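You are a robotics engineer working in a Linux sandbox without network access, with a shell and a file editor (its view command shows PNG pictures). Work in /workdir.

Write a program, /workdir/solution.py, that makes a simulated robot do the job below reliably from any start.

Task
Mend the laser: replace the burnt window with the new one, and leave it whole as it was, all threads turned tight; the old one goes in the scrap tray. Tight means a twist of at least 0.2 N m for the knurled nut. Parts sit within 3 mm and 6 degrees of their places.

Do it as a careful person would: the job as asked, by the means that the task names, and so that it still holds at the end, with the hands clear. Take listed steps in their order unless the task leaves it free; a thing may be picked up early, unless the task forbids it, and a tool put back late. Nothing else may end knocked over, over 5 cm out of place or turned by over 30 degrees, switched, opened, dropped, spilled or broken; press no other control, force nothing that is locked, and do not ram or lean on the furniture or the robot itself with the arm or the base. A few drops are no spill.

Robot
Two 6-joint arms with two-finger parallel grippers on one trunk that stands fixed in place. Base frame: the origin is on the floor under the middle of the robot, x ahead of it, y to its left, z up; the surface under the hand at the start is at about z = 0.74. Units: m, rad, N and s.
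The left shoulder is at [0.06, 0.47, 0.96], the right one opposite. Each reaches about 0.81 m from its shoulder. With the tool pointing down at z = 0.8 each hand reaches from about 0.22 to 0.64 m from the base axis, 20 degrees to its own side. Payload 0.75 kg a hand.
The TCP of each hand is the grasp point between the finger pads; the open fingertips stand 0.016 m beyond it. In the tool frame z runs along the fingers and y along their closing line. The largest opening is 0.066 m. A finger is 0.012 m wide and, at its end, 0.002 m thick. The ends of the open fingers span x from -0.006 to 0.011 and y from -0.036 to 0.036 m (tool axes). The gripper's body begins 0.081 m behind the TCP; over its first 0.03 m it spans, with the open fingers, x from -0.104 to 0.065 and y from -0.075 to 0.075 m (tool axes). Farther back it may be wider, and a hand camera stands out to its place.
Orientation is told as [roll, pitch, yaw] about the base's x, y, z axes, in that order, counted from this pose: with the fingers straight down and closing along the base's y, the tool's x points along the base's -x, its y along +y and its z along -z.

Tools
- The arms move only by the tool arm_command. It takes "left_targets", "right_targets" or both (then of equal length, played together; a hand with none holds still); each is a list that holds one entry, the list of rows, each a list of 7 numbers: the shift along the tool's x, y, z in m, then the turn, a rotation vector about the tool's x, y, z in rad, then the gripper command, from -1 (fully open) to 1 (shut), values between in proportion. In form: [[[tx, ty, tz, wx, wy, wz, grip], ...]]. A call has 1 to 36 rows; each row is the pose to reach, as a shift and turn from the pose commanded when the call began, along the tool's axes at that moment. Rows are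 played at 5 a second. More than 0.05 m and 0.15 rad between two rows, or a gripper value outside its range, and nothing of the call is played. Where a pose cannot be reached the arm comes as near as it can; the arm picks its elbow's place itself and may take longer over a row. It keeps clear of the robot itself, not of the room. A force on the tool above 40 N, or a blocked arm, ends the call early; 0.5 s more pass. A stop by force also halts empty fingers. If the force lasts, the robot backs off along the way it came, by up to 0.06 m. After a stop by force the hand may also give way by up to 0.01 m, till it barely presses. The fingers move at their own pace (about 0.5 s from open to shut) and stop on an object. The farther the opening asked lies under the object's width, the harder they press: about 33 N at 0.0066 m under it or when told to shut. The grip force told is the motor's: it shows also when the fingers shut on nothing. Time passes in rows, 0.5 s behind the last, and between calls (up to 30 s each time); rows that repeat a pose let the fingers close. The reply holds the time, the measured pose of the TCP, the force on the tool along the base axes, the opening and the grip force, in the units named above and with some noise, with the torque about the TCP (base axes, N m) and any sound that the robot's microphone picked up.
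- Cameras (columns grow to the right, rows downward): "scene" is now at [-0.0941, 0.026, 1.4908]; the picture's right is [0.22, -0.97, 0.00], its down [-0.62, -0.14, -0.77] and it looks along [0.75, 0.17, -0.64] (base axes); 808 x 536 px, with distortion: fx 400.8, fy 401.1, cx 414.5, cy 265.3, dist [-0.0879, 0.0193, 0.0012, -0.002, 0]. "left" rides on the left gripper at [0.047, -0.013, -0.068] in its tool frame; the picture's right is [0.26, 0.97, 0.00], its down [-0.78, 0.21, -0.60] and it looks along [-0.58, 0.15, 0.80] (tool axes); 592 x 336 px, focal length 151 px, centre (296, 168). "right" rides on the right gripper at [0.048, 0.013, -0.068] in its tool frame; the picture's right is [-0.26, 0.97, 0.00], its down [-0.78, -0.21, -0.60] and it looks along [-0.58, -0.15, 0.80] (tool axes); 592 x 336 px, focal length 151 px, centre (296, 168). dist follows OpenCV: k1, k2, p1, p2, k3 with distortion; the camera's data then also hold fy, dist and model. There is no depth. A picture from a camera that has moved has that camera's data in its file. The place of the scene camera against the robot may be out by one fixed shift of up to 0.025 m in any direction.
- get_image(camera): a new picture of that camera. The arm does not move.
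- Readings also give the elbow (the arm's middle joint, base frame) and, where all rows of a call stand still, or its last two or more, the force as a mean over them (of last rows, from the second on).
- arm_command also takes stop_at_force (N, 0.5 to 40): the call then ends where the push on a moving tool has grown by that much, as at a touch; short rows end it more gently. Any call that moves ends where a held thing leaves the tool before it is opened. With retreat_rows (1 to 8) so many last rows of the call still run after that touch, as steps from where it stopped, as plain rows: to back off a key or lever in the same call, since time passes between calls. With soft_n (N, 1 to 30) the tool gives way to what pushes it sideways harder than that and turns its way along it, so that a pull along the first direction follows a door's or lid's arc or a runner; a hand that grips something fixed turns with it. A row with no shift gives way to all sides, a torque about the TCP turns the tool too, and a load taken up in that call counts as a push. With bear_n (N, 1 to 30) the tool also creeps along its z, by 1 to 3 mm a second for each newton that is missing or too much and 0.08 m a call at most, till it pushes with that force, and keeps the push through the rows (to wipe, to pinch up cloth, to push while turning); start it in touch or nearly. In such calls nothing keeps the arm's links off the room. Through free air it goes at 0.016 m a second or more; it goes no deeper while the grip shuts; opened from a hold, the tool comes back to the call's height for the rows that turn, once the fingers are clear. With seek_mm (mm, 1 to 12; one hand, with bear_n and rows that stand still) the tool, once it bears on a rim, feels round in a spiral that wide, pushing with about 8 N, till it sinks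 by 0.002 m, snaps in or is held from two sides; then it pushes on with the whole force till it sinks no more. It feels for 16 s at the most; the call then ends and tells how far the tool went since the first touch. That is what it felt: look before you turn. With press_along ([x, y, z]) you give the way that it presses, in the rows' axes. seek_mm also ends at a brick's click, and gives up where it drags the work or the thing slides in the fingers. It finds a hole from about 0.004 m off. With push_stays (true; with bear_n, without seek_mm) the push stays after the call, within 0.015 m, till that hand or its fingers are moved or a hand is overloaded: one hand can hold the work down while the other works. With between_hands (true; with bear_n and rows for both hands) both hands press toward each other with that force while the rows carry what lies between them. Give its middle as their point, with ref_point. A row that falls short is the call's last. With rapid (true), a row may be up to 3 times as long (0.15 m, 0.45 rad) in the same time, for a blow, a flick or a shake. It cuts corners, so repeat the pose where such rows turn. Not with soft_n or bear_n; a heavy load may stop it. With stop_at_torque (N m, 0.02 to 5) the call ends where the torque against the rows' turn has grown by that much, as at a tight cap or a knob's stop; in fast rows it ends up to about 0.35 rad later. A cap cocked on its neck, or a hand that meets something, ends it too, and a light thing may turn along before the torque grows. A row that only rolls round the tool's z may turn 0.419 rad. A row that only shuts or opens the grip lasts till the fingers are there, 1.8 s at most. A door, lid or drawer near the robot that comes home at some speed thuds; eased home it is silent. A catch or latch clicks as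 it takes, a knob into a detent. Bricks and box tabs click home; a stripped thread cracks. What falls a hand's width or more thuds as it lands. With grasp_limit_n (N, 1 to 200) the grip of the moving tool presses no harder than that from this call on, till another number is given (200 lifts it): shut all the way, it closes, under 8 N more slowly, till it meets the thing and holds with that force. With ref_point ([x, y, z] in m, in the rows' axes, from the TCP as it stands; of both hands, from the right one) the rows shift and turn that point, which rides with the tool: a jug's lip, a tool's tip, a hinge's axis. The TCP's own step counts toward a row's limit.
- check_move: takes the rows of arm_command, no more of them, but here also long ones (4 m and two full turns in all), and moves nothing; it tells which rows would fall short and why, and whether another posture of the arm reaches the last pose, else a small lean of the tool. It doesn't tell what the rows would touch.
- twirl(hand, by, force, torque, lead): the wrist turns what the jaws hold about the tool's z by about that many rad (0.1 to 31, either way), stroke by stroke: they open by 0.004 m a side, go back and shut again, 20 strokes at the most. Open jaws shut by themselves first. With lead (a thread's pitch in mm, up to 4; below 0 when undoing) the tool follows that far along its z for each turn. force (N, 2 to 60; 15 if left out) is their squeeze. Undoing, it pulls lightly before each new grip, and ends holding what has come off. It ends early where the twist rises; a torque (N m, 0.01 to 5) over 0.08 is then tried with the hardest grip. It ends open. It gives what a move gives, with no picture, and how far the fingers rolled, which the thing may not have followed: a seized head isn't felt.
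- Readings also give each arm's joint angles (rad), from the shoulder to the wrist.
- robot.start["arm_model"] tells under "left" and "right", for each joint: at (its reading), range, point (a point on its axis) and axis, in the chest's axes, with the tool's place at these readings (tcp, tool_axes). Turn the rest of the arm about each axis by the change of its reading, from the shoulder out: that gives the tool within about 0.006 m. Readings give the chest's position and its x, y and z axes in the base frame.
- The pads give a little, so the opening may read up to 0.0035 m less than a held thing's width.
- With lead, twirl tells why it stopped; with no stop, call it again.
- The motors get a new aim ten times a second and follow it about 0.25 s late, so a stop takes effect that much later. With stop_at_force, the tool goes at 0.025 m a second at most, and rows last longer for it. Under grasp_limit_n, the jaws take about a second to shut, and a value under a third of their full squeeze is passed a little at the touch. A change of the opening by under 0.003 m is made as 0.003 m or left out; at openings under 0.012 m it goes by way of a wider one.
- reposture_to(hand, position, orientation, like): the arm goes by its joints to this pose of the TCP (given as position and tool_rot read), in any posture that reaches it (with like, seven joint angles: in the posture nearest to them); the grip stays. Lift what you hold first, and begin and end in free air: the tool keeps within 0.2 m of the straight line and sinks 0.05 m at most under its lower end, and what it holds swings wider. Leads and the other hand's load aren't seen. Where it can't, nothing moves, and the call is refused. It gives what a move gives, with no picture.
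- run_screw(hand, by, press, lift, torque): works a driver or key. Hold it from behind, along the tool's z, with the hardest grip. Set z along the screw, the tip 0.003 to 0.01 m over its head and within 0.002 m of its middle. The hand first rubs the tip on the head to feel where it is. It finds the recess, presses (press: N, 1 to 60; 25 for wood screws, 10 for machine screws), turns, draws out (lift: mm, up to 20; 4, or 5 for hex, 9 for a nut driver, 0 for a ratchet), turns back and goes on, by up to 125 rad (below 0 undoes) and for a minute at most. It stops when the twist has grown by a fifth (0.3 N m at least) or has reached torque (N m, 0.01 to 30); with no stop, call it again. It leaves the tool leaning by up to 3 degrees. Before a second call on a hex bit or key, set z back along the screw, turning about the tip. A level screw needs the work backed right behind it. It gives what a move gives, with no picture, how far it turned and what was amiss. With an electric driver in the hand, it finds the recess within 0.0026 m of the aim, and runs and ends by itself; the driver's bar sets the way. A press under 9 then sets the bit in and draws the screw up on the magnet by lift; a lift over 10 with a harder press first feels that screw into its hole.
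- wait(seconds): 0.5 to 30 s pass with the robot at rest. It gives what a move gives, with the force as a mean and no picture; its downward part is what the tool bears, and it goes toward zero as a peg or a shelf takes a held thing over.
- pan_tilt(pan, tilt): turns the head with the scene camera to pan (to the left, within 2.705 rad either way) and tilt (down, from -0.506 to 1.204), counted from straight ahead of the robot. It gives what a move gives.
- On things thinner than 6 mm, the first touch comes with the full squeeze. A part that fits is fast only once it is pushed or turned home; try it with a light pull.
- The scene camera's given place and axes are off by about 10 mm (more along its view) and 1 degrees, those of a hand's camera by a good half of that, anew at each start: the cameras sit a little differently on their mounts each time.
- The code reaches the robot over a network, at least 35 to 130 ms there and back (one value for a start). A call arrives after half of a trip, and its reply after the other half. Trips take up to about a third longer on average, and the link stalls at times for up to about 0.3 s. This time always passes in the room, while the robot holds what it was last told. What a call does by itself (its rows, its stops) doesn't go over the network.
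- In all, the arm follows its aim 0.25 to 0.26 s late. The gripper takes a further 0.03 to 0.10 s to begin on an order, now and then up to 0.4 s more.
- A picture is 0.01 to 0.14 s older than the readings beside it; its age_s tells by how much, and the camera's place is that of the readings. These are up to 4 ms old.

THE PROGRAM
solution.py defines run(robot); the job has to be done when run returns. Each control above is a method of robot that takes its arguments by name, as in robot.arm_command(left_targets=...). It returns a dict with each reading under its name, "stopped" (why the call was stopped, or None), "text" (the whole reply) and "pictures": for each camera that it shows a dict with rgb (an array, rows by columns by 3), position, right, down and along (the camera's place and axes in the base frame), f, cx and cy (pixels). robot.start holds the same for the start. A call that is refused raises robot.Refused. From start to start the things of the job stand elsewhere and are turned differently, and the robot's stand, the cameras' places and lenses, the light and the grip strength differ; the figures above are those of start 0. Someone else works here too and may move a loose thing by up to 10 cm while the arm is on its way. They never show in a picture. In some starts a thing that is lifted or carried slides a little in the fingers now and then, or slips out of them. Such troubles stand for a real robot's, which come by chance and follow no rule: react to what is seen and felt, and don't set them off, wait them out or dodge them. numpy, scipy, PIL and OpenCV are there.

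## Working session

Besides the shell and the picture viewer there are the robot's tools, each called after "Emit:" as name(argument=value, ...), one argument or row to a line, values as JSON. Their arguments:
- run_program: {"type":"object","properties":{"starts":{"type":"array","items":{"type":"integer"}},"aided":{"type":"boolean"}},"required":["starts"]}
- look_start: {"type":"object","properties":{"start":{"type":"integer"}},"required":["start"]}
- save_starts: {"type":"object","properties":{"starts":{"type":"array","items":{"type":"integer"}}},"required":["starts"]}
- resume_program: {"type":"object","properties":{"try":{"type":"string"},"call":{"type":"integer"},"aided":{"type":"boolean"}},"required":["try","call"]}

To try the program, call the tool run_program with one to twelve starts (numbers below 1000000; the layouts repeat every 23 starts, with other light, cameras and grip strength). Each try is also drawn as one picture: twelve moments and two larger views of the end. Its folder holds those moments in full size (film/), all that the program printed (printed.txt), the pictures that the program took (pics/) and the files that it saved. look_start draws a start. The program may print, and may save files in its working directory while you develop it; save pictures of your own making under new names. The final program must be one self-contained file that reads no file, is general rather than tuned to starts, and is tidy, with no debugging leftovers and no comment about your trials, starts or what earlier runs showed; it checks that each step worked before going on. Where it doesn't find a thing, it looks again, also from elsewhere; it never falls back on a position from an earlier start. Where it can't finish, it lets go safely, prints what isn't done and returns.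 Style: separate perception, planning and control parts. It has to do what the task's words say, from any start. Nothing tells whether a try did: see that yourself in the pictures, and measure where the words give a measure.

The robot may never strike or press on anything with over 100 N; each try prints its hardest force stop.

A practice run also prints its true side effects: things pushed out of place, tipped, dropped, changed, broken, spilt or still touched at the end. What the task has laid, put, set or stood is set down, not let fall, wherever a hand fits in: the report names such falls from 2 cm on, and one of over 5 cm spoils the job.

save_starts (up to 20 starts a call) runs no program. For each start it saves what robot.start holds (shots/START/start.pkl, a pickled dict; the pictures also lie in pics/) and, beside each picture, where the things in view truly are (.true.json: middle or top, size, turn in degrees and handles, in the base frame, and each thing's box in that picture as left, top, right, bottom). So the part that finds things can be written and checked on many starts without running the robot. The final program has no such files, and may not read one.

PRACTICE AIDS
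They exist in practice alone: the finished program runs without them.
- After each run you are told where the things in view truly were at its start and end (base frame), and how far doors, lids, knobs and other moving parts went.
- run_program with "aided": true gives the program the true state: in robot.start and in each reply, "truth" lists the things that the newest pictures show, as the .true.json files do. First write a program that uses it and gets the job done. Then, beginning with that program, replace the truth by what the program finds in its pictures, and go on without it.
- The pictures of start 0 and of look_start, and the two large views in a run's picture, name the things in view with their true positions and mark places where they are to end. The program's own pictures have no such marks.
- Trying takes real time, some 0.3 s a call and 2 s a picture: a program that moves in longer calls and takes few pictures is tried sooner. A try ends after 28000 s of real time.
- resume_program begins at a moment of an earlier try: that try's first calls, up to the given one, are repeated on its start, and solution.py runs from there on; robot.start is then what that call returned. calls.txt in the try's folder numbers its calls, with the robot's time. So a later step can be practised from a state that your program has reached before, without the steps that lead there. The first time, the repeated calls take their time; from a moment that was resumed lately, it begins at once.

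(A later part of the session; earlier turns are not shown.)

```bash
cd /workdir; cat dev/src/d_survey.py dev/src/e_chain.py
```

```text
# ======================================================================
# Perception: finding things by their colour, and the cameras on the hands
# ======================================================================

class Overview:
    """A view laid out on a level grid, its colours taken relative to the table's."""

    STEP = 3 * MM
    CORNER = np.array([0.15, -0.6])
    CELLS = np.stack(np.meshgrid(np.arange(190), np.arange(420), indexing="ij"), -1) * STEP + CORNER
    # Beyond these cells are the leaflet, with its pictures of the parts, and the next table.
    WORKPLACE = (CELLS[..., 0] < 0.62) & (abs(CELLS[..., 1]) < 0.54)
    RIM = 11 * MM

    def __init__(self, view):
        self.view = view
        self.logs = np.log(cv2.GaussianBlur(view.rgb.astype(np.float32), (0, 0), 0.6) + 8)
        self.table = np.zeros(3, np.float32)
        colours, seen = self.layer(0)
        lit = seen & (abs(self.CELLS - (0.42, 0)) < (0.2, 0.5)).all(axis=2) & (colours[..., 2] > np.log(45))
        if lit.any():
            self.table = np.median(colours[lit], axis=0)

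    def sample(self, points):
        """Redness, blueness and brightness at rows of points, and which are in sight."""
        at = self.view.project(points).astype(np.float32)
        r, g, b = cv2.split(cv2.remap(self.logs, at[..., 0], at[..., 1], cv2.INTER_LINEAR))
        seen = self.view.shows(points.reshape(-1, 3)).reshape(r.shape)
        return np.dstack([r - g, b - g, (r + g + b) / 3]) - self.table, seen

    def layer(self, height):
        return self.sample(np.dstack([self.CELLS, np.full(self.CELLS.shape[:2], TABLE_Z + height)]))

    def bare_table(self):
        """Which cells show nothing but the table."""
        colours, seen = self.layer(0)
        return seen & bare(cv2.blur(colours, (3, 3)))

    def patch(self, T, half, height):
        """The colours seen on a level patch of a thing."""
        points = grid(np.linspace(-half[0], half[0], 9), np.linspace(-half[1], half[1], 15), [height])
        colours, seen = self.sample(carry(T, points)[None])
        return colours[seen]

    def shows(self, kind, T):
        """Whether the colour of that kind shows at a pose."""
        colours = self.patch(T, np.array(kind.half) * 0.7, kind.level)
        return len(colours) > 10 and kind.colour(colours).mean() > 0.4

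    def is_clear(self, T):
        """Whether a window shows the green of clear glass, not soot."""
        colours = self.patch(T, (6 * MM, 6 * MM), WINDOW.height)
        return len(colours) > 10 and glassy(colours).mean() > 0.5

    def shows_fitting(self, T):
        """Whether a brass fitting of the air jet block shows right under the nearer end of a nozzle."""
        end = np.copysign(FITTING_Y, carry(inverse(T), self.view.camera[:3, 3])[1])
        colours = self.patch(T @ pose((0, end, 0)), (2.5 * MM, 1.5 * MM), FITTING_Z)
        return len(colours) > 10 and brass(colours).mean() > 0.25

    def novelty(self, earlier, height):
        """How much each cell differs both from its surroundings and from an earlier overview, soft shadows aside."""
        now, before = (overview.layer(height)[0] * (2, 2, 1) for overview in (self, earlier))
        details = [np.linalg.norm(layer - cv2.blur(layer, (21, 21)), axis=2) for layer in (now, now - before)]
        return ramp(np.minimum(*details), 0.08, 0.24)

    def search(self, kind, height=0.0, count=4, least=0.4, earlier=None):
        """The poses at which a patch of that kind's outline stands out, the best first.

        It stands out by its colour, or by being new since an earlier overview.
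        """
        colours, seen = self.layer(height + kind.level)
        match = kind.colour(colours) if earlier is None else self.novelty(earlier, height + kind.level)
        match, seen = (match * seen).astype(np.float32), seen.astype(np.float32)
        spill = min(kind.level, kind.height - kind.level)
        reach = int(np.hypot(*np.add(kind.half, spill + self.RIM)) / self.STEP)
        around = np.stack(np.mgrid[-reach:reach + 1, -reach:reach + 1], -1) * self.STEP
        yaws = [0.0] if kind is NUT else np.arange(-90, 90, 5) * DEG
        merits = []
        for yaw in yaws:
            local = around @ turn(UP * yaw)[:2, :2]
            beyond = np.linalg.norm(local, axis=2) - NUT_RADIUS if kind is NUT else (abs(local) - kind.half).max(axis=2)
            inner = ramp(beyond, self.STEP / 2, -self.STEP / 2)
            rim = ramp(beyond, 0, 2 * spill) * (beyond < spill + self.RIM)
            means = []
            for mask, share in ((inner, 0.6), (rim, 0.5)):
                mask = (mask / mask.sum()).astype(np.float32)
                means.append(cv2.filter2D(match, -1, mask) / np.maximum(cv2.filter2D(seen, -1, mask), share))
            merits.append(means[0] - 1.5 * means[1])
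        merit, best_yaw = np.max(merits, axis=0) * self.WORKPLACE, np.argmax(merits, axis=0)
        found = []
        while len(found) < count and merit.max() > least:
            cell = np.unravel_index(merit.argmax(), merit.shape)
            found.append(level_pose((*self.CELLS[cell], TABLE_Z + height), yaws[best_yaw[cell]]))
            merit[np.linalg.norm(self.CELLS - self.CELLS[cell], axis=2) < kind.half[1] + self.RIM] = 0
        return found

    def centred(self, kind, guess):
        """A level guess, moved to the middle of the patch of colour around it and turned along that."""
        colours, seen = self.layer(guess[2, 3] - TABLE_Z + 18 * MM)
        cells = self.CELLS[seen & (kind.colour(colours) > 0.5)]
        for _ in range(4):
            near = cells[(abs((cells - guess[:2, 3]) @ guess[:2, :2]) < np.add(kind.half, 0.018)).all(axis=1)]
            if len(near) < 10:
                break
            across = np.linalg.eigh(np.cov(near.T))[1][:, 0]
            guess = level_pose((*near.mean(axis=0), guess[2, 3]), np.arctan2(across[1], across[0]))
        return guess


def fit_thing(view, shape, T, doubt, tries=4, least=0.55):
    """The pose of a thing that is expected at T, or None if it does not show there."""
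    fit = Fit(view, [(shape, T)], T, doubt, tries)
    return fit.motion @ T if fit.score > least and fit.count >= 20 else None


def fit_loose(view, kind, T, doubt, tries, marks=20):
    """How well a loose part shows near T with at least so many marks, and its pose; the axes of doubt are level ones."""
    shape = FALLEN_NUT if kind is NUT and not upright(T) else kind.shape
    fit = Fit(view, [(shape, T)], level_pose(carry(T, UP * kind.level), yaw_of(T)), doubt, tries)
    return fit.score * (fit.count >= marks), fit.motion @ T


def follow(view, part, distance, angle):
    """Brings the pose of a loose part up to date; tells whether it showed near the old one."""
    kind, tipping = part.kind, 0.01 if part.kind in (NUT, TRAY) else 0.04
    # A nut is too small to tell its distance. In a flat line of sight, an error of pitch shows as one of height.
    flatness = 1 - unit(view.camera[:3, 3] - part.pose[:3, 3])[2] ** 2
    height = max(MM if kind is NUT else 3 * MM, distance * flatness)
    score, seen = fit_loose(view, kind, part.pose, [tipping, tipping, angle, distance, distance, height], 8)
    # A nut may mirror the table, so its outline alone will do if that fits well.
    coloured = kind is TRAY or kind is NUT and score > 0.62 or Overview(view).shows(kind, seen)
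    if score < (0.4 if kind is NUT else 0.46) or not coloured:
        return False
    part.pose = seen
    return True


def attitudes(kind):
    """The ways in which a part may have come to rest."""
    if kind is NUT:
        lying = [level_pose((0, 0, 0), yaw) @ resting(NUT, (tilt, 0, 0))
                 for tilt, yaw in grid((PROPPED, np.pi / 2), np.arange(0, 360, 30) * DEG)]
        return [resting(NUT, (0, 0, 0)), resting(NUT, (np.pi, 0, 0))] + lying
    rolls = (0.35, 0.75, 1.2, np.pi / 2) + (2.08,) * (kind is NOZZLE)
    spins = [(0, roll, 0) for roll in rolls] + [(pitch, 0, 0) for pitch in (0.2, 0.55)]
    return [resting(kind, (0, 0, 0))] + [resting(kind, way * np.array(spin)) for spin in spins for way in (1, -1)]


def lies_over(point, half, T):
    """Whether a point is over the oblong with that half outline about a pose."""
    return (abs(carry(inverse(T), point)[:2]) < half).all()


def fit_fallen(view, part, guess, laser, flats):
    """The likeliest poses of a part that has come to rest anyhow near a level guess, each after its score.

    A nut may lie on one of the flats, each given by half its outline, its height and its pose.
    """
    overview, kind = Overview(view), part.kind
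    near = [T for T in overview.search(kind, guess[2, 3] - TABLE_Z) if apart(T, guess) < 0.045]
    guess = min(near, key=lambda T: apart(T, guess), default=guess)
    if kind is NUT:
        grounds = {max([guess[2, 3]] + [TABLE_Z + top for half, top, T in flats if lies_over(point, half, T)])
                   for point in ring_marks(guess[:3, 3], 8 * MM, 6)[0]}
        fits = [fit_loose(view, kind, pose((*guess[:2, 3], ground)) @ A, [0.03, 0.03, 0.15, 4 * MM, 4 * MM, 3 * MM], 4, 40)
                for ground in grounds for A in attitudes(kind)]
    else:
        middle, doubt = overview.centred(kind, guess), [0.09, 0.15, 0.08, 7 * MM, 10 * MM, 6 * MM]
        starts = [middle @ resting(kind, (0, 0, 0))] if near else []
        starts += [(guess if near and not on_edge(A) else middle) @ A for A in attitudes(kind)]
        fits = [fit_loose(view, kind, start, doubt, 6, 50) for start in starts]

    def likely(score, T):
        foot = np.r_[carry(T, UP * kind.level)[:2], lowest(kind, T) + 4 * MM]
        if score < (0.4 if kind is NUT else 0.5) or not on_edge(T) and clearance([(BODY[:3], laser)], foot[None]) < 0:
            return False
        if kind is NUT:
            return foot[2] < TABLE_Z + 0.04 or lies_over(foot, (PLATE_X, PLATE_Y), laser)
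        return overview.shows(kind, T) and (not part.clean or on_edge(T) or overview.is_clear(T))
    return sorted((fit for fit in fits if likely(*fit)), key=lambda fit: -fit[0])[:5]


def agreement(views, T):
    """How well a nut at about T shows in all of several views, each of which may be a little off."""
    pivot, doubt = level_pose(carry(T, UP * NUT.level)), [0.02, 0.02, 0.05, 4 * MM, 4 * MM, 2 * MM]
    fits = [Fit(view, [(FALLEN_NUT, T)], pivot, doubt) for view in views]
    # The few marks of an upright nut also fit one that stands on its head, so that one gets a start.
    return np.mean([fit.score if fit.count >= 30 else 0.45 for fit in fits]) + 0.08 * (tilt_of(T) > 2.5)


def suspects(view, earlier, part, others, heights, last):
    """Level poses at which a view shows what may be a part, each with the trust it earns: 1 where it plainly lies so.

    others are the things known to be elsewhere. What has a nut's size and is new
    since an earlier view comes first, then good likenesses near the last known
    place, at any of the heights. Faint ones count too: a plate on its edge shows
    little. Nothing is plain where a hand has already failed to pick it up.
    """
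    view.screens += swollen(others, 4 * MM)
    overview, kind = Overview(view), part.kind
    found = [(0.0, pose(last[:3, 3]), 0.0)] if kind is NUT and last[2, 3] < TABLE_Z + 0.01 else []
    fresh = overview.search(kind, least=0.45, earlier=Overview(earlier)) if earlier and kind is NUT else []
    for height in heights:
        for guess in overview.search(kind, height, least=0.4 if kind in (NUT, TRAY) else 0.22):
            score, T = fit_loose(view, kind, guess, [0.03, 0.04, 0.08, 6 * MM, 6 * MM, 3 * MM], 6)
            plain = kind is not NUT and score > (0.4 if kind is TRAY else 0.58) and tilt_of(T) < 0.14 and not height
            plain = plain and (kind is not WINDOW or overview.is_clear(T) == part.clean)
            plain = plain and all(apart(T, tool) > 0.03 for tool in part.tried)
            guess = level_pose((*T[:2, 3], TABLE_Z), yaw_of(T)) if plain else guess
            found.append((apart(guess, last) - 0.3 * score - plain, guess, float(plain)))
    return [(guess, 0.1) for guess in fresh] + [suspect[1:] for suspect in sorted(found, key=lambda suspect: suspect[0])]


def unchanged(view, earlier, part, T, share=0.7):
    """Whether that share of a part's place at T is in sight, and looks as in an earlier view, if there is one."""
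    points = carry(T, part.underside + UP * part.kind.level)
    x, y = np.round(view.project(points[view.shows(points)])).astype(int).T
    if earlier is None or len(x) < share * len(points):
        return False
    return (abs(view.tone[y, x] - earlier.tone[y, x]).max(axis=1) > 0.08).mean() < 0.1


class Scout:
    """The scene camera, set right by the laser."""

    def __init__(self, robot):
        self.robot, self.error = robot, np.eye(4)

    def view(self):
        picture = self.robot.get_image(camera="scene")["pictures"]["scene"]
        return View(picture, self.error @ camera_pose(picture), [PLATFORM])

    def find_laser(self, things, seat):
        """The pose of the whole laser, given in its own frame with the seat of its nozzle."""
        for pan in (0.0, 0.3, -0.3):
            self.robot.pan_tilt(pan=pan, tilt=0.82)
            view = self.view()
            for guess in Overview(view).search(NOZZLE, seat[2, 3]):
                guess = guess @ inverse(seat)
                fit = Fit(view, [(shape, guess @ T) for shape, T in things], guess,
                          [0.01, 0.01, 0.06, 10 * MM, 7 * MM, 10 * MM], 6)
                if fit.score > 0.58:
                    seen = fit.motion @ guess
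                    laser = level_pose((*seen[:2, 3], TABLE_Z), yaw_of(seen))
                    self.error = laser @ inverse(seen) @ self.error
                    return laser
        raise Trouble("the laser is not in sight")


class Eye:
    """The camera on a hand. Its fingers tell how it is mounted, the laser where the hand truly is."""

    def __init__(self, robot, arm):
        self.robot, self.arm, self.mount = robot, arm, None

    def _picture(self):
        return self.robot.get_image(camera=self.arm.side)["pictures"][self.arm.side]

    def calibrate(self):
        picture = self._picture()
        view = View(picture, inverse(self.arm.reading) @ camera_pose(picture))
        fit = FingerFit(view, self.arm.opening, [0.006] * 3 + [4 * MM, 4 * MM, 10 * MM])
        if fit.score > 0.75:
            self.mount = inverse(fit.motion) @ view.camera
        return self.mount is not None

    def view(self):
        tool = self.arm.tool
        return View(self._picture(), tool @ self.mount, [(finger_shape(max(self.arm.opening, 0)), tool), PLATFORM])

    def sight(self, view, things, angle, distance, tries=3, height=None):
        """Corrects the arm's pose by things whose places are known; tells whether they showed."""
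        tool = self.arm.tool
        fit = Fit(view, things, pose(tool[:3, 3]), [angle] * 3 + [distance, distance, height or distance], tries)
        if fit.score < 0.55 or fit.count < 15:
            return False
        self.arm.believe(inverse(fit.motion) @ tool)
        view.correct(inverse(fit.motion))
        return True


# ======================================================================
# Planning: what an arm can reach
# ======================================================================

SHOULDER, ELBOW, PITCH, ROLL = 1, 2, 4, 5
HAND_LENGTH = 0.1997
FULL_OPENING = 66 * MM


def hand_pose(place, yaw, lean=(0, 0, 0)):
    return pose(place, turn(lean) @ turn(UP * yaw) @ TOOL_DOWN)


def heading(T):
    """Splits a tool's orientation into its yaw and its lean."""
    axis = np.cross(UP, -T[:3, 2])
    lean = unit(axis) * np.arctan2(np.linalg.norm(axis), -T[2, 2])
    return yaw_of(turn(-lean) @ T[:3, :3] @ TOOL_DOWN), lean


def wrist_of(T):
    return T[:3, 3] - HAND_LENGTH * T[:3, 2]


def shares(steps):
    """How much of a move of so many steps is done after each row, easing in and out."""
    speeds = np.ones(int(steps) + 1)
    if steps > 2:
        speeds = np.r_[0.25, 0.5, 0.75, speeds[2:], 0.65, 0.3]
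    return np.cumsum(speeds) / speeds.sum()


class Chain:
    """The six turning joints of one arm, as the robot describes them."""

    JOINTS = [0, 1, 3, 4, 5, 6]
    REACH = 0.603

    def __init__(self, start, side):
        model = start["arm_model"][side]
        chest = pose(start["chest position"], np.array(start["chest axes"]).T)
        self.rest = np.array(model["at"])[self.JOINTS]
        self.range = np.array(model["range"])[self.JOINTS]
        self.points = carry(chest, np.array(model["point"])[self.JOINTS])
        self.axes = np.array([unit(chest[:3, :3] @ model["axis"][j]) for j in self.JOINTS])
        self.home = chest @ pose(model["tcp"], nearest_turn(np.array(model["tool_axes"]).T))
        self.shoulder, self.sign = self.points[SHOULDER], 1 if side == "left" else -1

    def tool(self, angles):
        """The tool's pose, and how it shifts and turns with each joint."""
        T, axes, points = np.eye(4), [], []
        for axis, point, spin in zip(self.axes, self.points, turn(self.axes * (angles - self.rest)[:, None])):
            axes.append(T[:3, :3] @ axis)
            points.append(carry(T, point))
            T = T @ pose(point - spin @ point, spin)
        T = T @ self.home
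        return T, np.vstack([np.cross(axes, T[:3, 3] - np.array(points)).T, np.array(axes).T])

    def solve(self, goal, angles):
        """The joint angles for a pose, in the posture of the given ones."""
        for _ in range(40):
            T, rates = self.tool(angles)
            miss = np.concatenate(gap(T, goal))
            if abs(miss).max() < 1e-5:
                break
            step = np.linalg.solve(rates.T @ rates + 1e-6 * np.eye(6), rates.T @ miss)
            angles = angles + step / max(1, abs(step).max() / 0.25)
            angles[ELBOW] = max(angles[ELBOW], 0.3)
        return angles

    def with_shoulder(self, angles, shoulder):
        """The same place of the tool from another shoulder angle, at the cost of a slight tilt."""
        rates = self.tool(angles)[1] * np.array([1, 1, 1, 0.02, 0.02, 0.02])[:, None]
        change = shoulder - angles[SHOULDER]
        others = np.linalg.lstsq(np.delete(rates, SHOULDER, axis=1), -rates[:, SHOULDER] * change, rcond=None)[0]
        return angles + np.insert(others, SHOULDER, change)

    def arc(self, angles, shoulder, elbow):
        """Poses along a turn of shoulder and elbow, with the hand's orientation kept."""
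        start = self.tool(angles)[0]
        change = np.array([0, shoulder, elbow, 0, 0, 0])
        return [shifted(start, wrist_of(self.tool(angles + share * change)[0]) - wrist_of(start))
                for share in shares(max(abs(shoulder) / 0.035, abs(elbow) / 0.07))]

    def tuck(self, T, by):
        """Poses that swing the hand toward the shoulder about the wrist."""
        axis = unit(np.cross(UP, wrist_of(T) - self.shoulder))
        about = pose(wrist_of(T))
        return [about @ pose(axes=turn(axis * by * share)) @ inverse(about) @ T for share in shares(by / 0.1)]

    def radius(self, T):
        return np.linalg.norm((T[:3, 3] - self.shoulder)[:2])

    def stretch(self, T):
        return np.linalg.norm(wrist_of(T) - self.shoulder)

    def bearing(self, T):
        away = wrist_of(T) - self.shoulder
        return np.arctan2(-self.sign * away[1], away[0])

    def roll(self, T):
        return wrap(self.bearing(T) + self.sign * heading(T)[0])

    def within_reach(self, T, stretch=REACH):
        """Leans a pose about its TCP until the wrist can be there."""
        for _ in range(6):
            excess = self.stretch(T) - stretch
            if excess < 1e-5:
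                break
            axis = np.cross(T[:3, 2], unit(wrist_of(T) - self.shoulder))
            T = pose(T[:3, 3], turn(axis * excess / HAND_LENGTH / max(axis @ axis, 0.2)) @ T[:3, :3])
        return T

    def reaches(self, T, stretch=0.59):
        """Whether a pose leaves every joint some room, and the wrist bent the usual way."""
        if not 0.2 < self.stretch(T) < stretch or abs(self.roll(T)) > 2.85:
            return False
        angles = self.solve(T, np.array([self.bearing(T), 0.6, 1.2, 0.0, 1.3, self.roll(T)]))
        room = np.minimum(angles - self.range[:, 0], self.range[:, 1] - angles)
        return bool((room > (0.1, 0.04, 0.1, 0.1, 0.1, 0.12)).all() and angles[PITCH] > 0.25)

    def path(self, start, goal, pace):
        """Poses along the straight way, turning as the roll joint allows."""
        (yaw0, lean0), (yaw1, lean1) = heading(start), heading(goal)
        swing = wrap(yaw1 - yaw0)
        needed = self.sign * (self.roll(goal) - self.roll(start) - self.bearing(goal) + self.bearing(start))
        swing += 2 * np.pi * np.round((needed - swing) / (2 * np.pi))
        shift = goal[:3, 3] - start[:3, 3]
        steps = max(np.linalg.norm(shift) / pace, abs(swing) / 0.125, np.linalg.norm(lean1 - lean0) / 0.1)
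        return [hand_pose(start[:3, 3] + s * shift, yaw0 + s * swing, lean0 + s * (lean1 - lean0))
                for s in shares(steps)]
```

```bash
cd /workdir; cat dev/src/e_plan.py
```

```text
# ======================================================================
# Planning: what lies where, how to grip it and where to put it
# ======================================================================

# The tool's pose as seen from the middle of the pads' hold on a nut.
FROM_PADS = pose((0, 0, -9 * MM))
NUT_PADS = NUT.tips + FINGERTIP[2] + FROM_PADS[2, 3]
# How far a hand that is at the table may lean: with its camera underneath, and with it on top.
LEANS = (-0.93, 0.68)
# The attitudes in which a nut may be let go, the most upright first.
NUT_RELEASES = [resting(NUT, (way * tilt, 0, 0))
                for tilt, way in grid((0, 0.12, 0.22, PROPPED, np.pi / 2, 1.78, 1.98, np.pi), (1, -1))[1:-1]]


def plate_grip(kind, way, lean=0.25, cant=0.0, along=0.0):
    """The tool's pose on a plate, gripped across; way +1 leans the wrist toward the plate's +y."""
    tips = max(kind.tips, 2.5 * MM + abs(cant) * FULL_OPENING / 2)
    return hand_pose((0, along, tips), way * np.pi / 2, (-way * lean, cant, 0)) @ pose(-FINGERTIP)


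def nut_grips(P, easy):
    """Grips on a nut that lies at P, with their costs; easy is the yaw that suits the arm.

    The fingers take its head, or both ends of one that lies level. Leaning
    one way to pick a fallen nut up, and the other to set it down, turns it.
    """
    if abs(P[2, 2]) < 0.7:
        ways = [(np.arctan2(P[1, 2], P[0, 2]) + k * np.pi / 2, NUT_HEIGHT / 2 if k % 2 else NUT_PADS)
                for k in range(0, 4, 1 if abs(P[2, 2]) < 0.2 else 2)]
    else:
        ways = [(easy + swing, NUT_PADS) for swing in np.arange(-3, 3.1, 0.5)]
    for (yaw, along), lean in itertools.product(ways, np.arange(-10, 8) * 0.09):
        T = level_pose(carry(P, UP * along), yaw) @ hand_pose((0, 0, 0), 0, (0, lean, 0)) @ FROM_PADS
        T = shifted(T, UP * max(lowest(NUT, P) + 3 * MM - carry(T, FINGER[:2])[:, 2].min(), 0))
        grip = inverse(P) @ T
        awkward = max(3 * lean, -6 * lean) + 5 * by_ends(grip) + 10 * (slant(grip) > 0.1)
        yield abs(wrap(yaw - easy)) + awkward + 10 * least_tilt(NUT, grip), grip


def plate_grips(kind, easy):
    """Grips on a plate, with their costs; easy is the way that suits the arm."""
    alongs, cants = ((0, 0.012, -0.012), [0]) if kind is NOZZLE else ((0, 0.018, -0.018, 0.034, -0.034), (0, 0.1, -0.1))
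    for way, lean, cant, along in grid((1, -1), (0.25, 0.1, 0.4, 0.55, 0, -0.15, -0.3, -0.45), cants, alongs):
        cost = abs(lean - 0.25) + 5 * abs(cant) + 12 * abs(along) + 0.2 * (way != easy)
        yield cost, plate_grip(kind, way, lean, cant, along)


def approach(T, opening):
    """Points that a hand passes on the last of its way to T."""
    points = carry(T, np.vstack([finger_points(opening), PALM]))
    return np.vstack([points - back * T[:3, 2] for back in (0, 0.04, 0.08)])


def slant(grip):
    """The angle between a hand and the upright axis of the part that it grips."""
    return np.arccos(np.clip(-grip[2, 2], -1, 1))


def lean_of(T):
    """How far a hand leans about its closing line; above zero its camera is on the upper side."""
    return np.arctan2(T[2, 0], -T[2, 2])


def by_ends(grip):
    """Whether the fingers close along a nut's axis."""
    return abs(grip[2, 1]) > 0.7


def ways_down(kind, grip):
    """The attitudes in which a hand can set a part down, the most upright first."""
    def possible(T):
        return LEANS[0] < lean_of(T) < LEANS[1] and abs(T[2, 1]) < 0.3
    return (A for A in NUT_RELEASES if possible(A @ grip)) if kind is NUT else [np.eye(4)]


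def least_tilt(kind, grip):
    """How nearly upright a part can be set down once it is gripped so."""
    return min((tilt_of(A) for A in ways_down(kind, inverse(squared(inverse(grip))))), default=np.pi)


def settled(P):
    """The pose that a part takes when it is let go at P: it tips onto its base, or a nut onto its side."""
    tilt = tilt_of(P)
    rest = 0 if tilt < 0.3 else np.pi / 2 if 1.6 < tilt < 2.1 else tilt
    return pose(P[:3, 3], turn(unit(np.cross(UP, P[:3, 2])) * (rest - tilt)) @ P[:3, :3])


def squared(hold):
    """A part's pose in the tool frame once the pads have centred it, with its x along their closing line."""
    if by_ends(inverse(hold)):
        return hold
    x, z = np.array([0, np.copysign(1, hold[1, 0]), 0]), unit(hold[:3, 2] * (1, 0, 1))
    return pose(hold[:3, 3] * (1, 0, 1), np.c_[x, np.cross(z, x), z])


def eased(kind, grip):
    """The grip on a part when it is set down: the table swings back a plate that hangs steeply between the pads."""
    excess = 0 if kind is NUT else lean_of(grip) - np.clip(lean_of(grip), -0.5, 0.58)
    return grip @ pose(FINGERTIP) @ pose(axes=turn((0, -excess, 0))) @ pose(-FINGERTIP)


def stroke_pose(arm, place, way):
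    """The tool's pose on a nut whose underside is at place, ready for a half turn; way +1 is clockwise.

    Where the arm cannot hold the hand upright, it leans about the pads.
    """
    pads = place + UP * NUT_PADS
    yaw = way * np.pi / 2 - arm.chain.sign * arm.chain.bearing(hand_pose(pads, 0))
    T = hand_pose(pads, yaw) @ FROM_PADS
    for _ in range(3):
        T = pose(pads, arm.as_true(arm.chain.within_reach(arm.as_read(T), 0.597))[:3, :3]) @ FROM_PADS
    return T


class Part:
    """A thing that can be moved.

    pose is where it was last seen and seat its place on the laser; without is a
    view of the scene from a time when it was surely not on the table. tried
    holds the tool's poses in the attempts to pick it up since it was last held,
    and fell tells whether it left the hand by accident then.
    """

    def __init__(self, name, kind, seat=(0, 0, 0), seated=False, clean=False):
        self.name, self.kind, self.seat, self.seated, self.clean = name, kind, pose(seat), seated, clean
        self.pose, self.without, self.tried, self.fell, self.half_turns = None, None, [], False, 0
        self.half = np.max([hull.corners[:, :2] for hull in kind.bulk], axis=(0, 1))
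        self.underside = grid(np.linspace(-1, 1, 4) * self.half[0], np.linspace(-1, 1, 9) * self.half[1], [0])


class Bench:
    """What is known of the things on the table."""

    # Where the body of a gripper may be: off the robot, the walls, the leaflet and the table.
    AIRSPACE = np.array([(0.185, -0.545, TABLE_Z + 0.016), (0.66, 0.545, 2)])
    # How much wider than a part the fingers open, and how far they keep from other things.
    ROOMY, CRAMPED = (16 * MM, 8 * MM), (9 * MM, 1.5 * MM)
    CLOSE, PRESS_OPENING, PINCH_OPENING = 18 * MM, 62 * MM, 39 * MM

    def __init__(self):
        self.tray = Part("scrap tray", TRAY)
        self.new = Part("new window", WINDOW, (0, 0, BODY_TOP), clean=True)
        self.burnt = Part("burnt window", WINDOW, (0, 0, BODY_TOP), seated=True)
        self.block = Part("air jet block", BLOCK, (0, 0, 93 * MM), seated=True)
        self.nozzle = Part("nozzle", NOZZLE, (0, 0, 107.8 * MM), seated=True)
        self.nuts = [Part("left nut", NUT, (0, STUD_Y, 115 * MM), seated=True),
                     Part("right nut", NUT, (0, -STUD_Y, 115 * MM), seated=True)]
        self.parts = [self.tray, self.new, self.burnt, self.block, self.nozzle, *self.nuts]
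        self.bare = None
        self.place_laser(np.eye(4))

    def place_laser(self, laser):
        self.laser = laser
        for part in self.parts:
            if part.seated:
                part.pose = self.seat(part)

    def seat(self, part):
        return self.laser @ part.seat

    def seat_for(self, part, grip, arm):
        """The seat of a plate, turned end for end if the wrist would else lie on the far side."""
        return min((self.seat(part), self.seat(part) @ HALF_TURN), key=lambda P: arm.chain.stretch(P @ grip))

    @property
    def top(self):
        return TABLE_Z + (LASER_TOP if self.nozzle.seated else STUD_TOP)

    @property
    def plates(self):
        """The plates that are on the studs."""
        return [part for part in self.parts if part.seated and part.kind is not NUT]

    @property
    def stack(self):
        """The height of the uppermost face of the laser."""
        return max([BODY_TOP] + [part.seat[2, 3] + thickness(part.kind) for part in self.plates])

    def _others(self, *parts):
        return [part for part in self.parts if part.pose is not None and part not in parts]

    def loose(self, *without):
        return [part for part in self._others(*without) if not part.seated]

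    def laser_things(self, *without):
        return [(BODY, self.laser)] + [(p.kind.shape, p.pose) for p in self._others(*without) if p.seated]

    def buried(self):
        """The plates that lie under another one."""
        return sorted(self.plates, key=lambda plate: plate.seat[2, 3])[:-1]

    def things(self, *without):
        return [(BODY, self.laser)] + [(p.kind.bulk, p.pose) for p in self._others(*without)]

    def solids(self, *without):
        return [(BODY_BULK, self.laser)] + [(p.kind.bulk, p.pose) for p in self._others(*without)]

    def flats(self, part):
        """What a part may come to lie on: half the outline, the height and the pose of each."""
        plates = [plate for plate in self.loose(part, self.tray, *self.nuts) if upright(plate.pose)]
        return [(BASE_HALF, BASE_TOP, self.laser)] + [(p.kind.half, thickness(p.kind), p.pose) for p in plates]

    def is_taken(self, part, T):
        """Whether another part is known to be where a part at T would have its middle."""
        middle = carry(T, [UP * part.kind.level])
        return any(clearance([(other.kind.bulk, other.pose)], middle) < 0 for other in self._others(part))

    def supported(self, T):
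        """A measured pose, set right onto the top of the laser if it lies about there."""
        rise = TABLE_Z + self.stack - T[2, 3]
        return shifted(T, UP * rise) if apart(T, self.laser) < 0.05 and tilt_of(T) < 0.1 and abs(rise) < 6 * MM else T

    def in_tray(self, part):
        return part.pose is not None and lies_over(part.pose[:3, 3], (0.04, 0.06), self.tray.pose)

    def on_table(self, part):
        return part.pose is not None and lowest(part.kind, part.pose) < TABLE_Z + 0.04

    def hand_fits(self, arm, part, T, opening, margin):
        """Whether a hand can come to T along its own axis, touching nothing but the part."""
        palm, (low, high) = carry(T, PALM), self.AIRSPACE
        if carry(arm.as_read(T), PALM)[:, 0].min() < low[0] or (palm[:, 1:] < low[1:]).any() or (palm > high - margin).any():
            return False
        return arm.reaches(T, stretch=0.588) and clearance(self.solids(part), approach(T, opening)) > margin

    def neighbours(self, part, points):
        """The other loose things that come close to some points."""
        return [other for other in self.loose(part) if clearance([(other.kind.bulk, other.pose)], points) < self.CLOSE]

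    def opening(self, arm, part, P, grip, fits=(ROOMY, CRAMPED)):
        """How far the fingers open for a grip on a part that lies at P; None where they have no room."""
        T, floor = P @ grip, min(TABLE_Z, lowest(part.kind, P))
        for slack, margin in fits:
            opening = part.kind.width + slack
            if carry(T, finger_points(opening))[:, 2].min() > floor and self.hand_fits(arm, part, T, opening, margin):
                return opening
        return None

    def in_sight(self, part, P, T):
        """Whether a hand at T has a free sight of a part at P."""
        return not hidden(self.things(part), carry(T, LENS), carry(P, [UP * part.kind.level])).any()

    def grips(self, arm, part, P, suits):
        """The tool's possible poses in the frame of a part that lies at P, the easiest first; none that failed twice."""
        sign = arm.chain.sign
        options = nut_grips(P, sign * np.pi / 2) if part.kind is NUT else plate_grips(part.kind, sign * np.sign(P[1, 1]))

        def failures(T):
            return sum(apart(T, other) < 0.02 and T[:3, 0] @ other[:3, 0] > 0.85 for other in part.tried)
        options = [grip for _, grip in sorted(options, key=lambda option: option[0])
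                   if suits(part, grip) and failures(P @ grip) < 2]
        for fit, grip in itertools.product((self.ROOMY, self.CRAMPED), options):
            if self.opening(arm, part, P, grip, [fit]):
                if fit is self.CRAMPED or self.in_sight(part, P, backed(P @ grip, 0.08)):
                    yield grip

    def hovers(self, arm, part, P, heights):
        """Poses from which a hand's camera has a free sight of a place, the nearest first."""
        target, inward = P[:3, 3] + UP * 0.012, unit(np.cross(UP, arm.chain.shoulder - P[:3, 3]))
        off_platform, off_wall = np.array([(0, 0.35, 0), (np.copysign(0.35, P[1, 3]), 0, 0)])
        leans = (np.zeros(3), 0.3 * inward, 0.6 * inward, off_platform, off_platform + 0.3 * inward, off_wall)
        for height, swing in grid(heights, (0, -1.1, 1.1, -2.2, 2.2, 3.1)):
            for lean in leans:
                T = backed(hand_pose(target, arm.chain.sign * (np.pi / 2 + swing), lean), height)
                if self.in_sight(part, P, T) and self.hand_fits(arm, part, T, FULL_OPENING, 0.015):
                    yield T
                    break

    def _sweeps(self, arm, part, T, shift):
        return all(self.hand_fits(arm, part, shifted(T, share * shift), self.PRESS_OPENING, 4 * MM) for share in (0, 0.5, 1))

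    def topples(self, arm, part):
        """Ways to push a plate that stands on its edge over onto its base: the tool's pose and its shift."""
        P, corners = part.pose, carry(part.pose, part.kind.shape[0].corners)
        crest, baseward = corners[np.argsort(corners[:, 2])[4:]].mean(axis=0), -unit(P[:3, 2] * (1, 1, 0))
        flat = carry(level_pose((*crest[:2], TABLE_Z + 5 * MM), yaw_of(P)), part.underside)
        ways = [baseward] if part.kind is NOZZLE else [baseward, -baseward]
        for way in sorted(ways, key=lambda way: -clearance(self.solids(part), flat + 0.03 * way)):
            behind = level_pose(crest - 0.028 * way - 0.016 * UP, yaw_of(P))
            for cant, lean, yaw in grid((0, 0.2, -0.2), (0, 0.25, -0.25), (0, np.pi)):
                T = behind @ hand_pose((0, 0, 0), yaw, (cant, lean, 0)) @ pose(-FINGERTIP)
                if self._sweeps(arm, part, T, 0.055 * way):
                    yield T, 0.055 * way

    def drags(self, arm, part):
        """Ways to draw a plate aside with the fingertips on its top: the tool's pose and its shift, the shortest first."""
        P, others, rim = part.pose, self.solids(part), carry(part.pose, part.underside)
        rim[:, 2] = np.maximum(rim[:, 2], TABLE_Z) + 5 * MM
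        least = min(clearance(others, rim), 3 * MM) - 1.5 * MM
        presses = [P @ hand_pose((0, 0, thickness(part.kind)), yaw, (0, lean, 0)) @ pose(-FINGERTIP)
                   for lean, yaw in grid((0, 0.3, -0.3, 0.5, -0.5), (0, np.pi))]
        presses = [T for T in presses if self.hand_fits(arm, part, T, self.PRESS_OPENING, 4 * MM)]
        for length, angle in grid((0.04, 0.07, 0.1, 0.14), yaw_of(P) + np.arange(12) * np.pi / 6) if presses else ():
            shift = length * np.array([np.cos(angle), np.sin(angle), 0])
            swept = np.vstack([rim + share * shift for share in np.linspace(0.1, 1, 10)])
            if clearance(others, swept) > least and swept[:, 0].min() > min(rim[:, 0].min(), 0.2) - MM:
                yield from itertools.islice(((T, shift) for T in presses if self._sweeps(arm, part, T, shift)), 1)

    def pinches(self, arm, nut):
        """Grips that take a nut anyhow, for where the fingers cannot take it squarely; those with the most room first."""
        middle = pose((*carry(nut.pose, UP * 16 * MM)[:2], lowest(NUT, nut.pose) + 5 * MM))
        for margin, lean, yaw in grid((6 * MM, 1.5 * MM), (0, 0.3, -0.3, 0.55, -0.55), np.arange(18) * np.pi / 9):
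            T = middle @ hand_pose((0, 0, 0), yaw) @ pose(axes=turn((0, lean, 0))) @ pose(-FINGERTIP)
            if self.hand_fits(arm, nut, T, self.PINCH_OPENING, margin):
                yield inverse(nut.pose) @ T

    @staticmethod
    def suits_laser(part, grip):
        """Whether a part that is held so can be put on the studs."""
        if part.kind is NUT:
            return slant(grip) < 0.1
        return 0.15 < lean_of(grip) < 0.47 and abs(grip[2, 1]) < 0.08 and abs(grip[1, 3]) < 0.018

    def _room(self, part, reserved):
        """For each cell of an Overview, how far the bare table reaches around it."""
        free = self.bare.copy()
        for half, T in [(BASE_HALF, self.laser)] + [(p.half, p.pose) for p in self._others(part)] + reserved:
            free &= (abs((Overview.CELLS - T[:2, 3]) @ T[:2, :2]) > half).any(axis=2)
        return cv2.distanceTransform(free.astype(np.uint8), cv2.DIST_L2, 5) * Overview.STEP

    def spots(self, arm, part, grip, reserved, shared=False, attitude=np.eye(4)):
        """Poses on the bare table at which an arm can put a part down in an attitude, the best first.

        Shared ones lie between the arms. The others keep to the arm's own side,
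        to leave the middle free.
        """
        room = self._room(part, reserved)
        places = grid(np.arange(0.27, 0.585, 0.01), np.arange(-0.45, 0.455, 0.01))
        own, other = (np.linalg.norm(places * (1, side) - arm.chain.shoulder[:2], axis=1) for side in (1, -1))
        cost = 4 * np.maximum(own - 0.5, 0) + 4 * np.maximum(0.34 - own, 0)
        cost += 4 * np.maximum(0.3 - places[:, 0], 0) + 2 * np.maximum(places[:, 0] - self.laser[0, 3] - 0.01, 0)
        if shared:
            cost += 3 * np.maximum(other - 0.5, 0)
        else:
            cost += np.maximum(0.66 - other, 0) + 0.3 * np.linalg.norm(places - self.laser[:2, 3], axis=1)
        easy = arm.chain.sign * np.pi / 2 - heading(attitude @ grip)[0]
        options = []
        for swing in np.arange(-3, 5) * np.pi / 4:
            covered = places[:, None] + (part.underside @ turn(UP * (easy + swing)).T)[:, :2]
            least = room[tuple(np.round((covered - Overview.CORNER) / Overview.STEP).astype(int).T)].min(axis=0)
            total = cost + 0.12 * abs(swing) - 6 * np.minimum(least, 0.042)
            usable = (least > 0.022) & (own < (0.53 if part.kind is NOZZLE else 0.62))
            options += [(total[i], i, easy + swing) for i in np.flatnonzero(usable)]
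        options.sort()
        for _, i, yaw in options[:300] + options[300::11]:
            spot = level_pose((*places[i], TABLE_Z), yaw) @ attitude
            if self.hand_fits(arm, part, spot @ grip, part.kind.width + self.ROOMY[0], self.ROOMY[1]):
                yield spot
```

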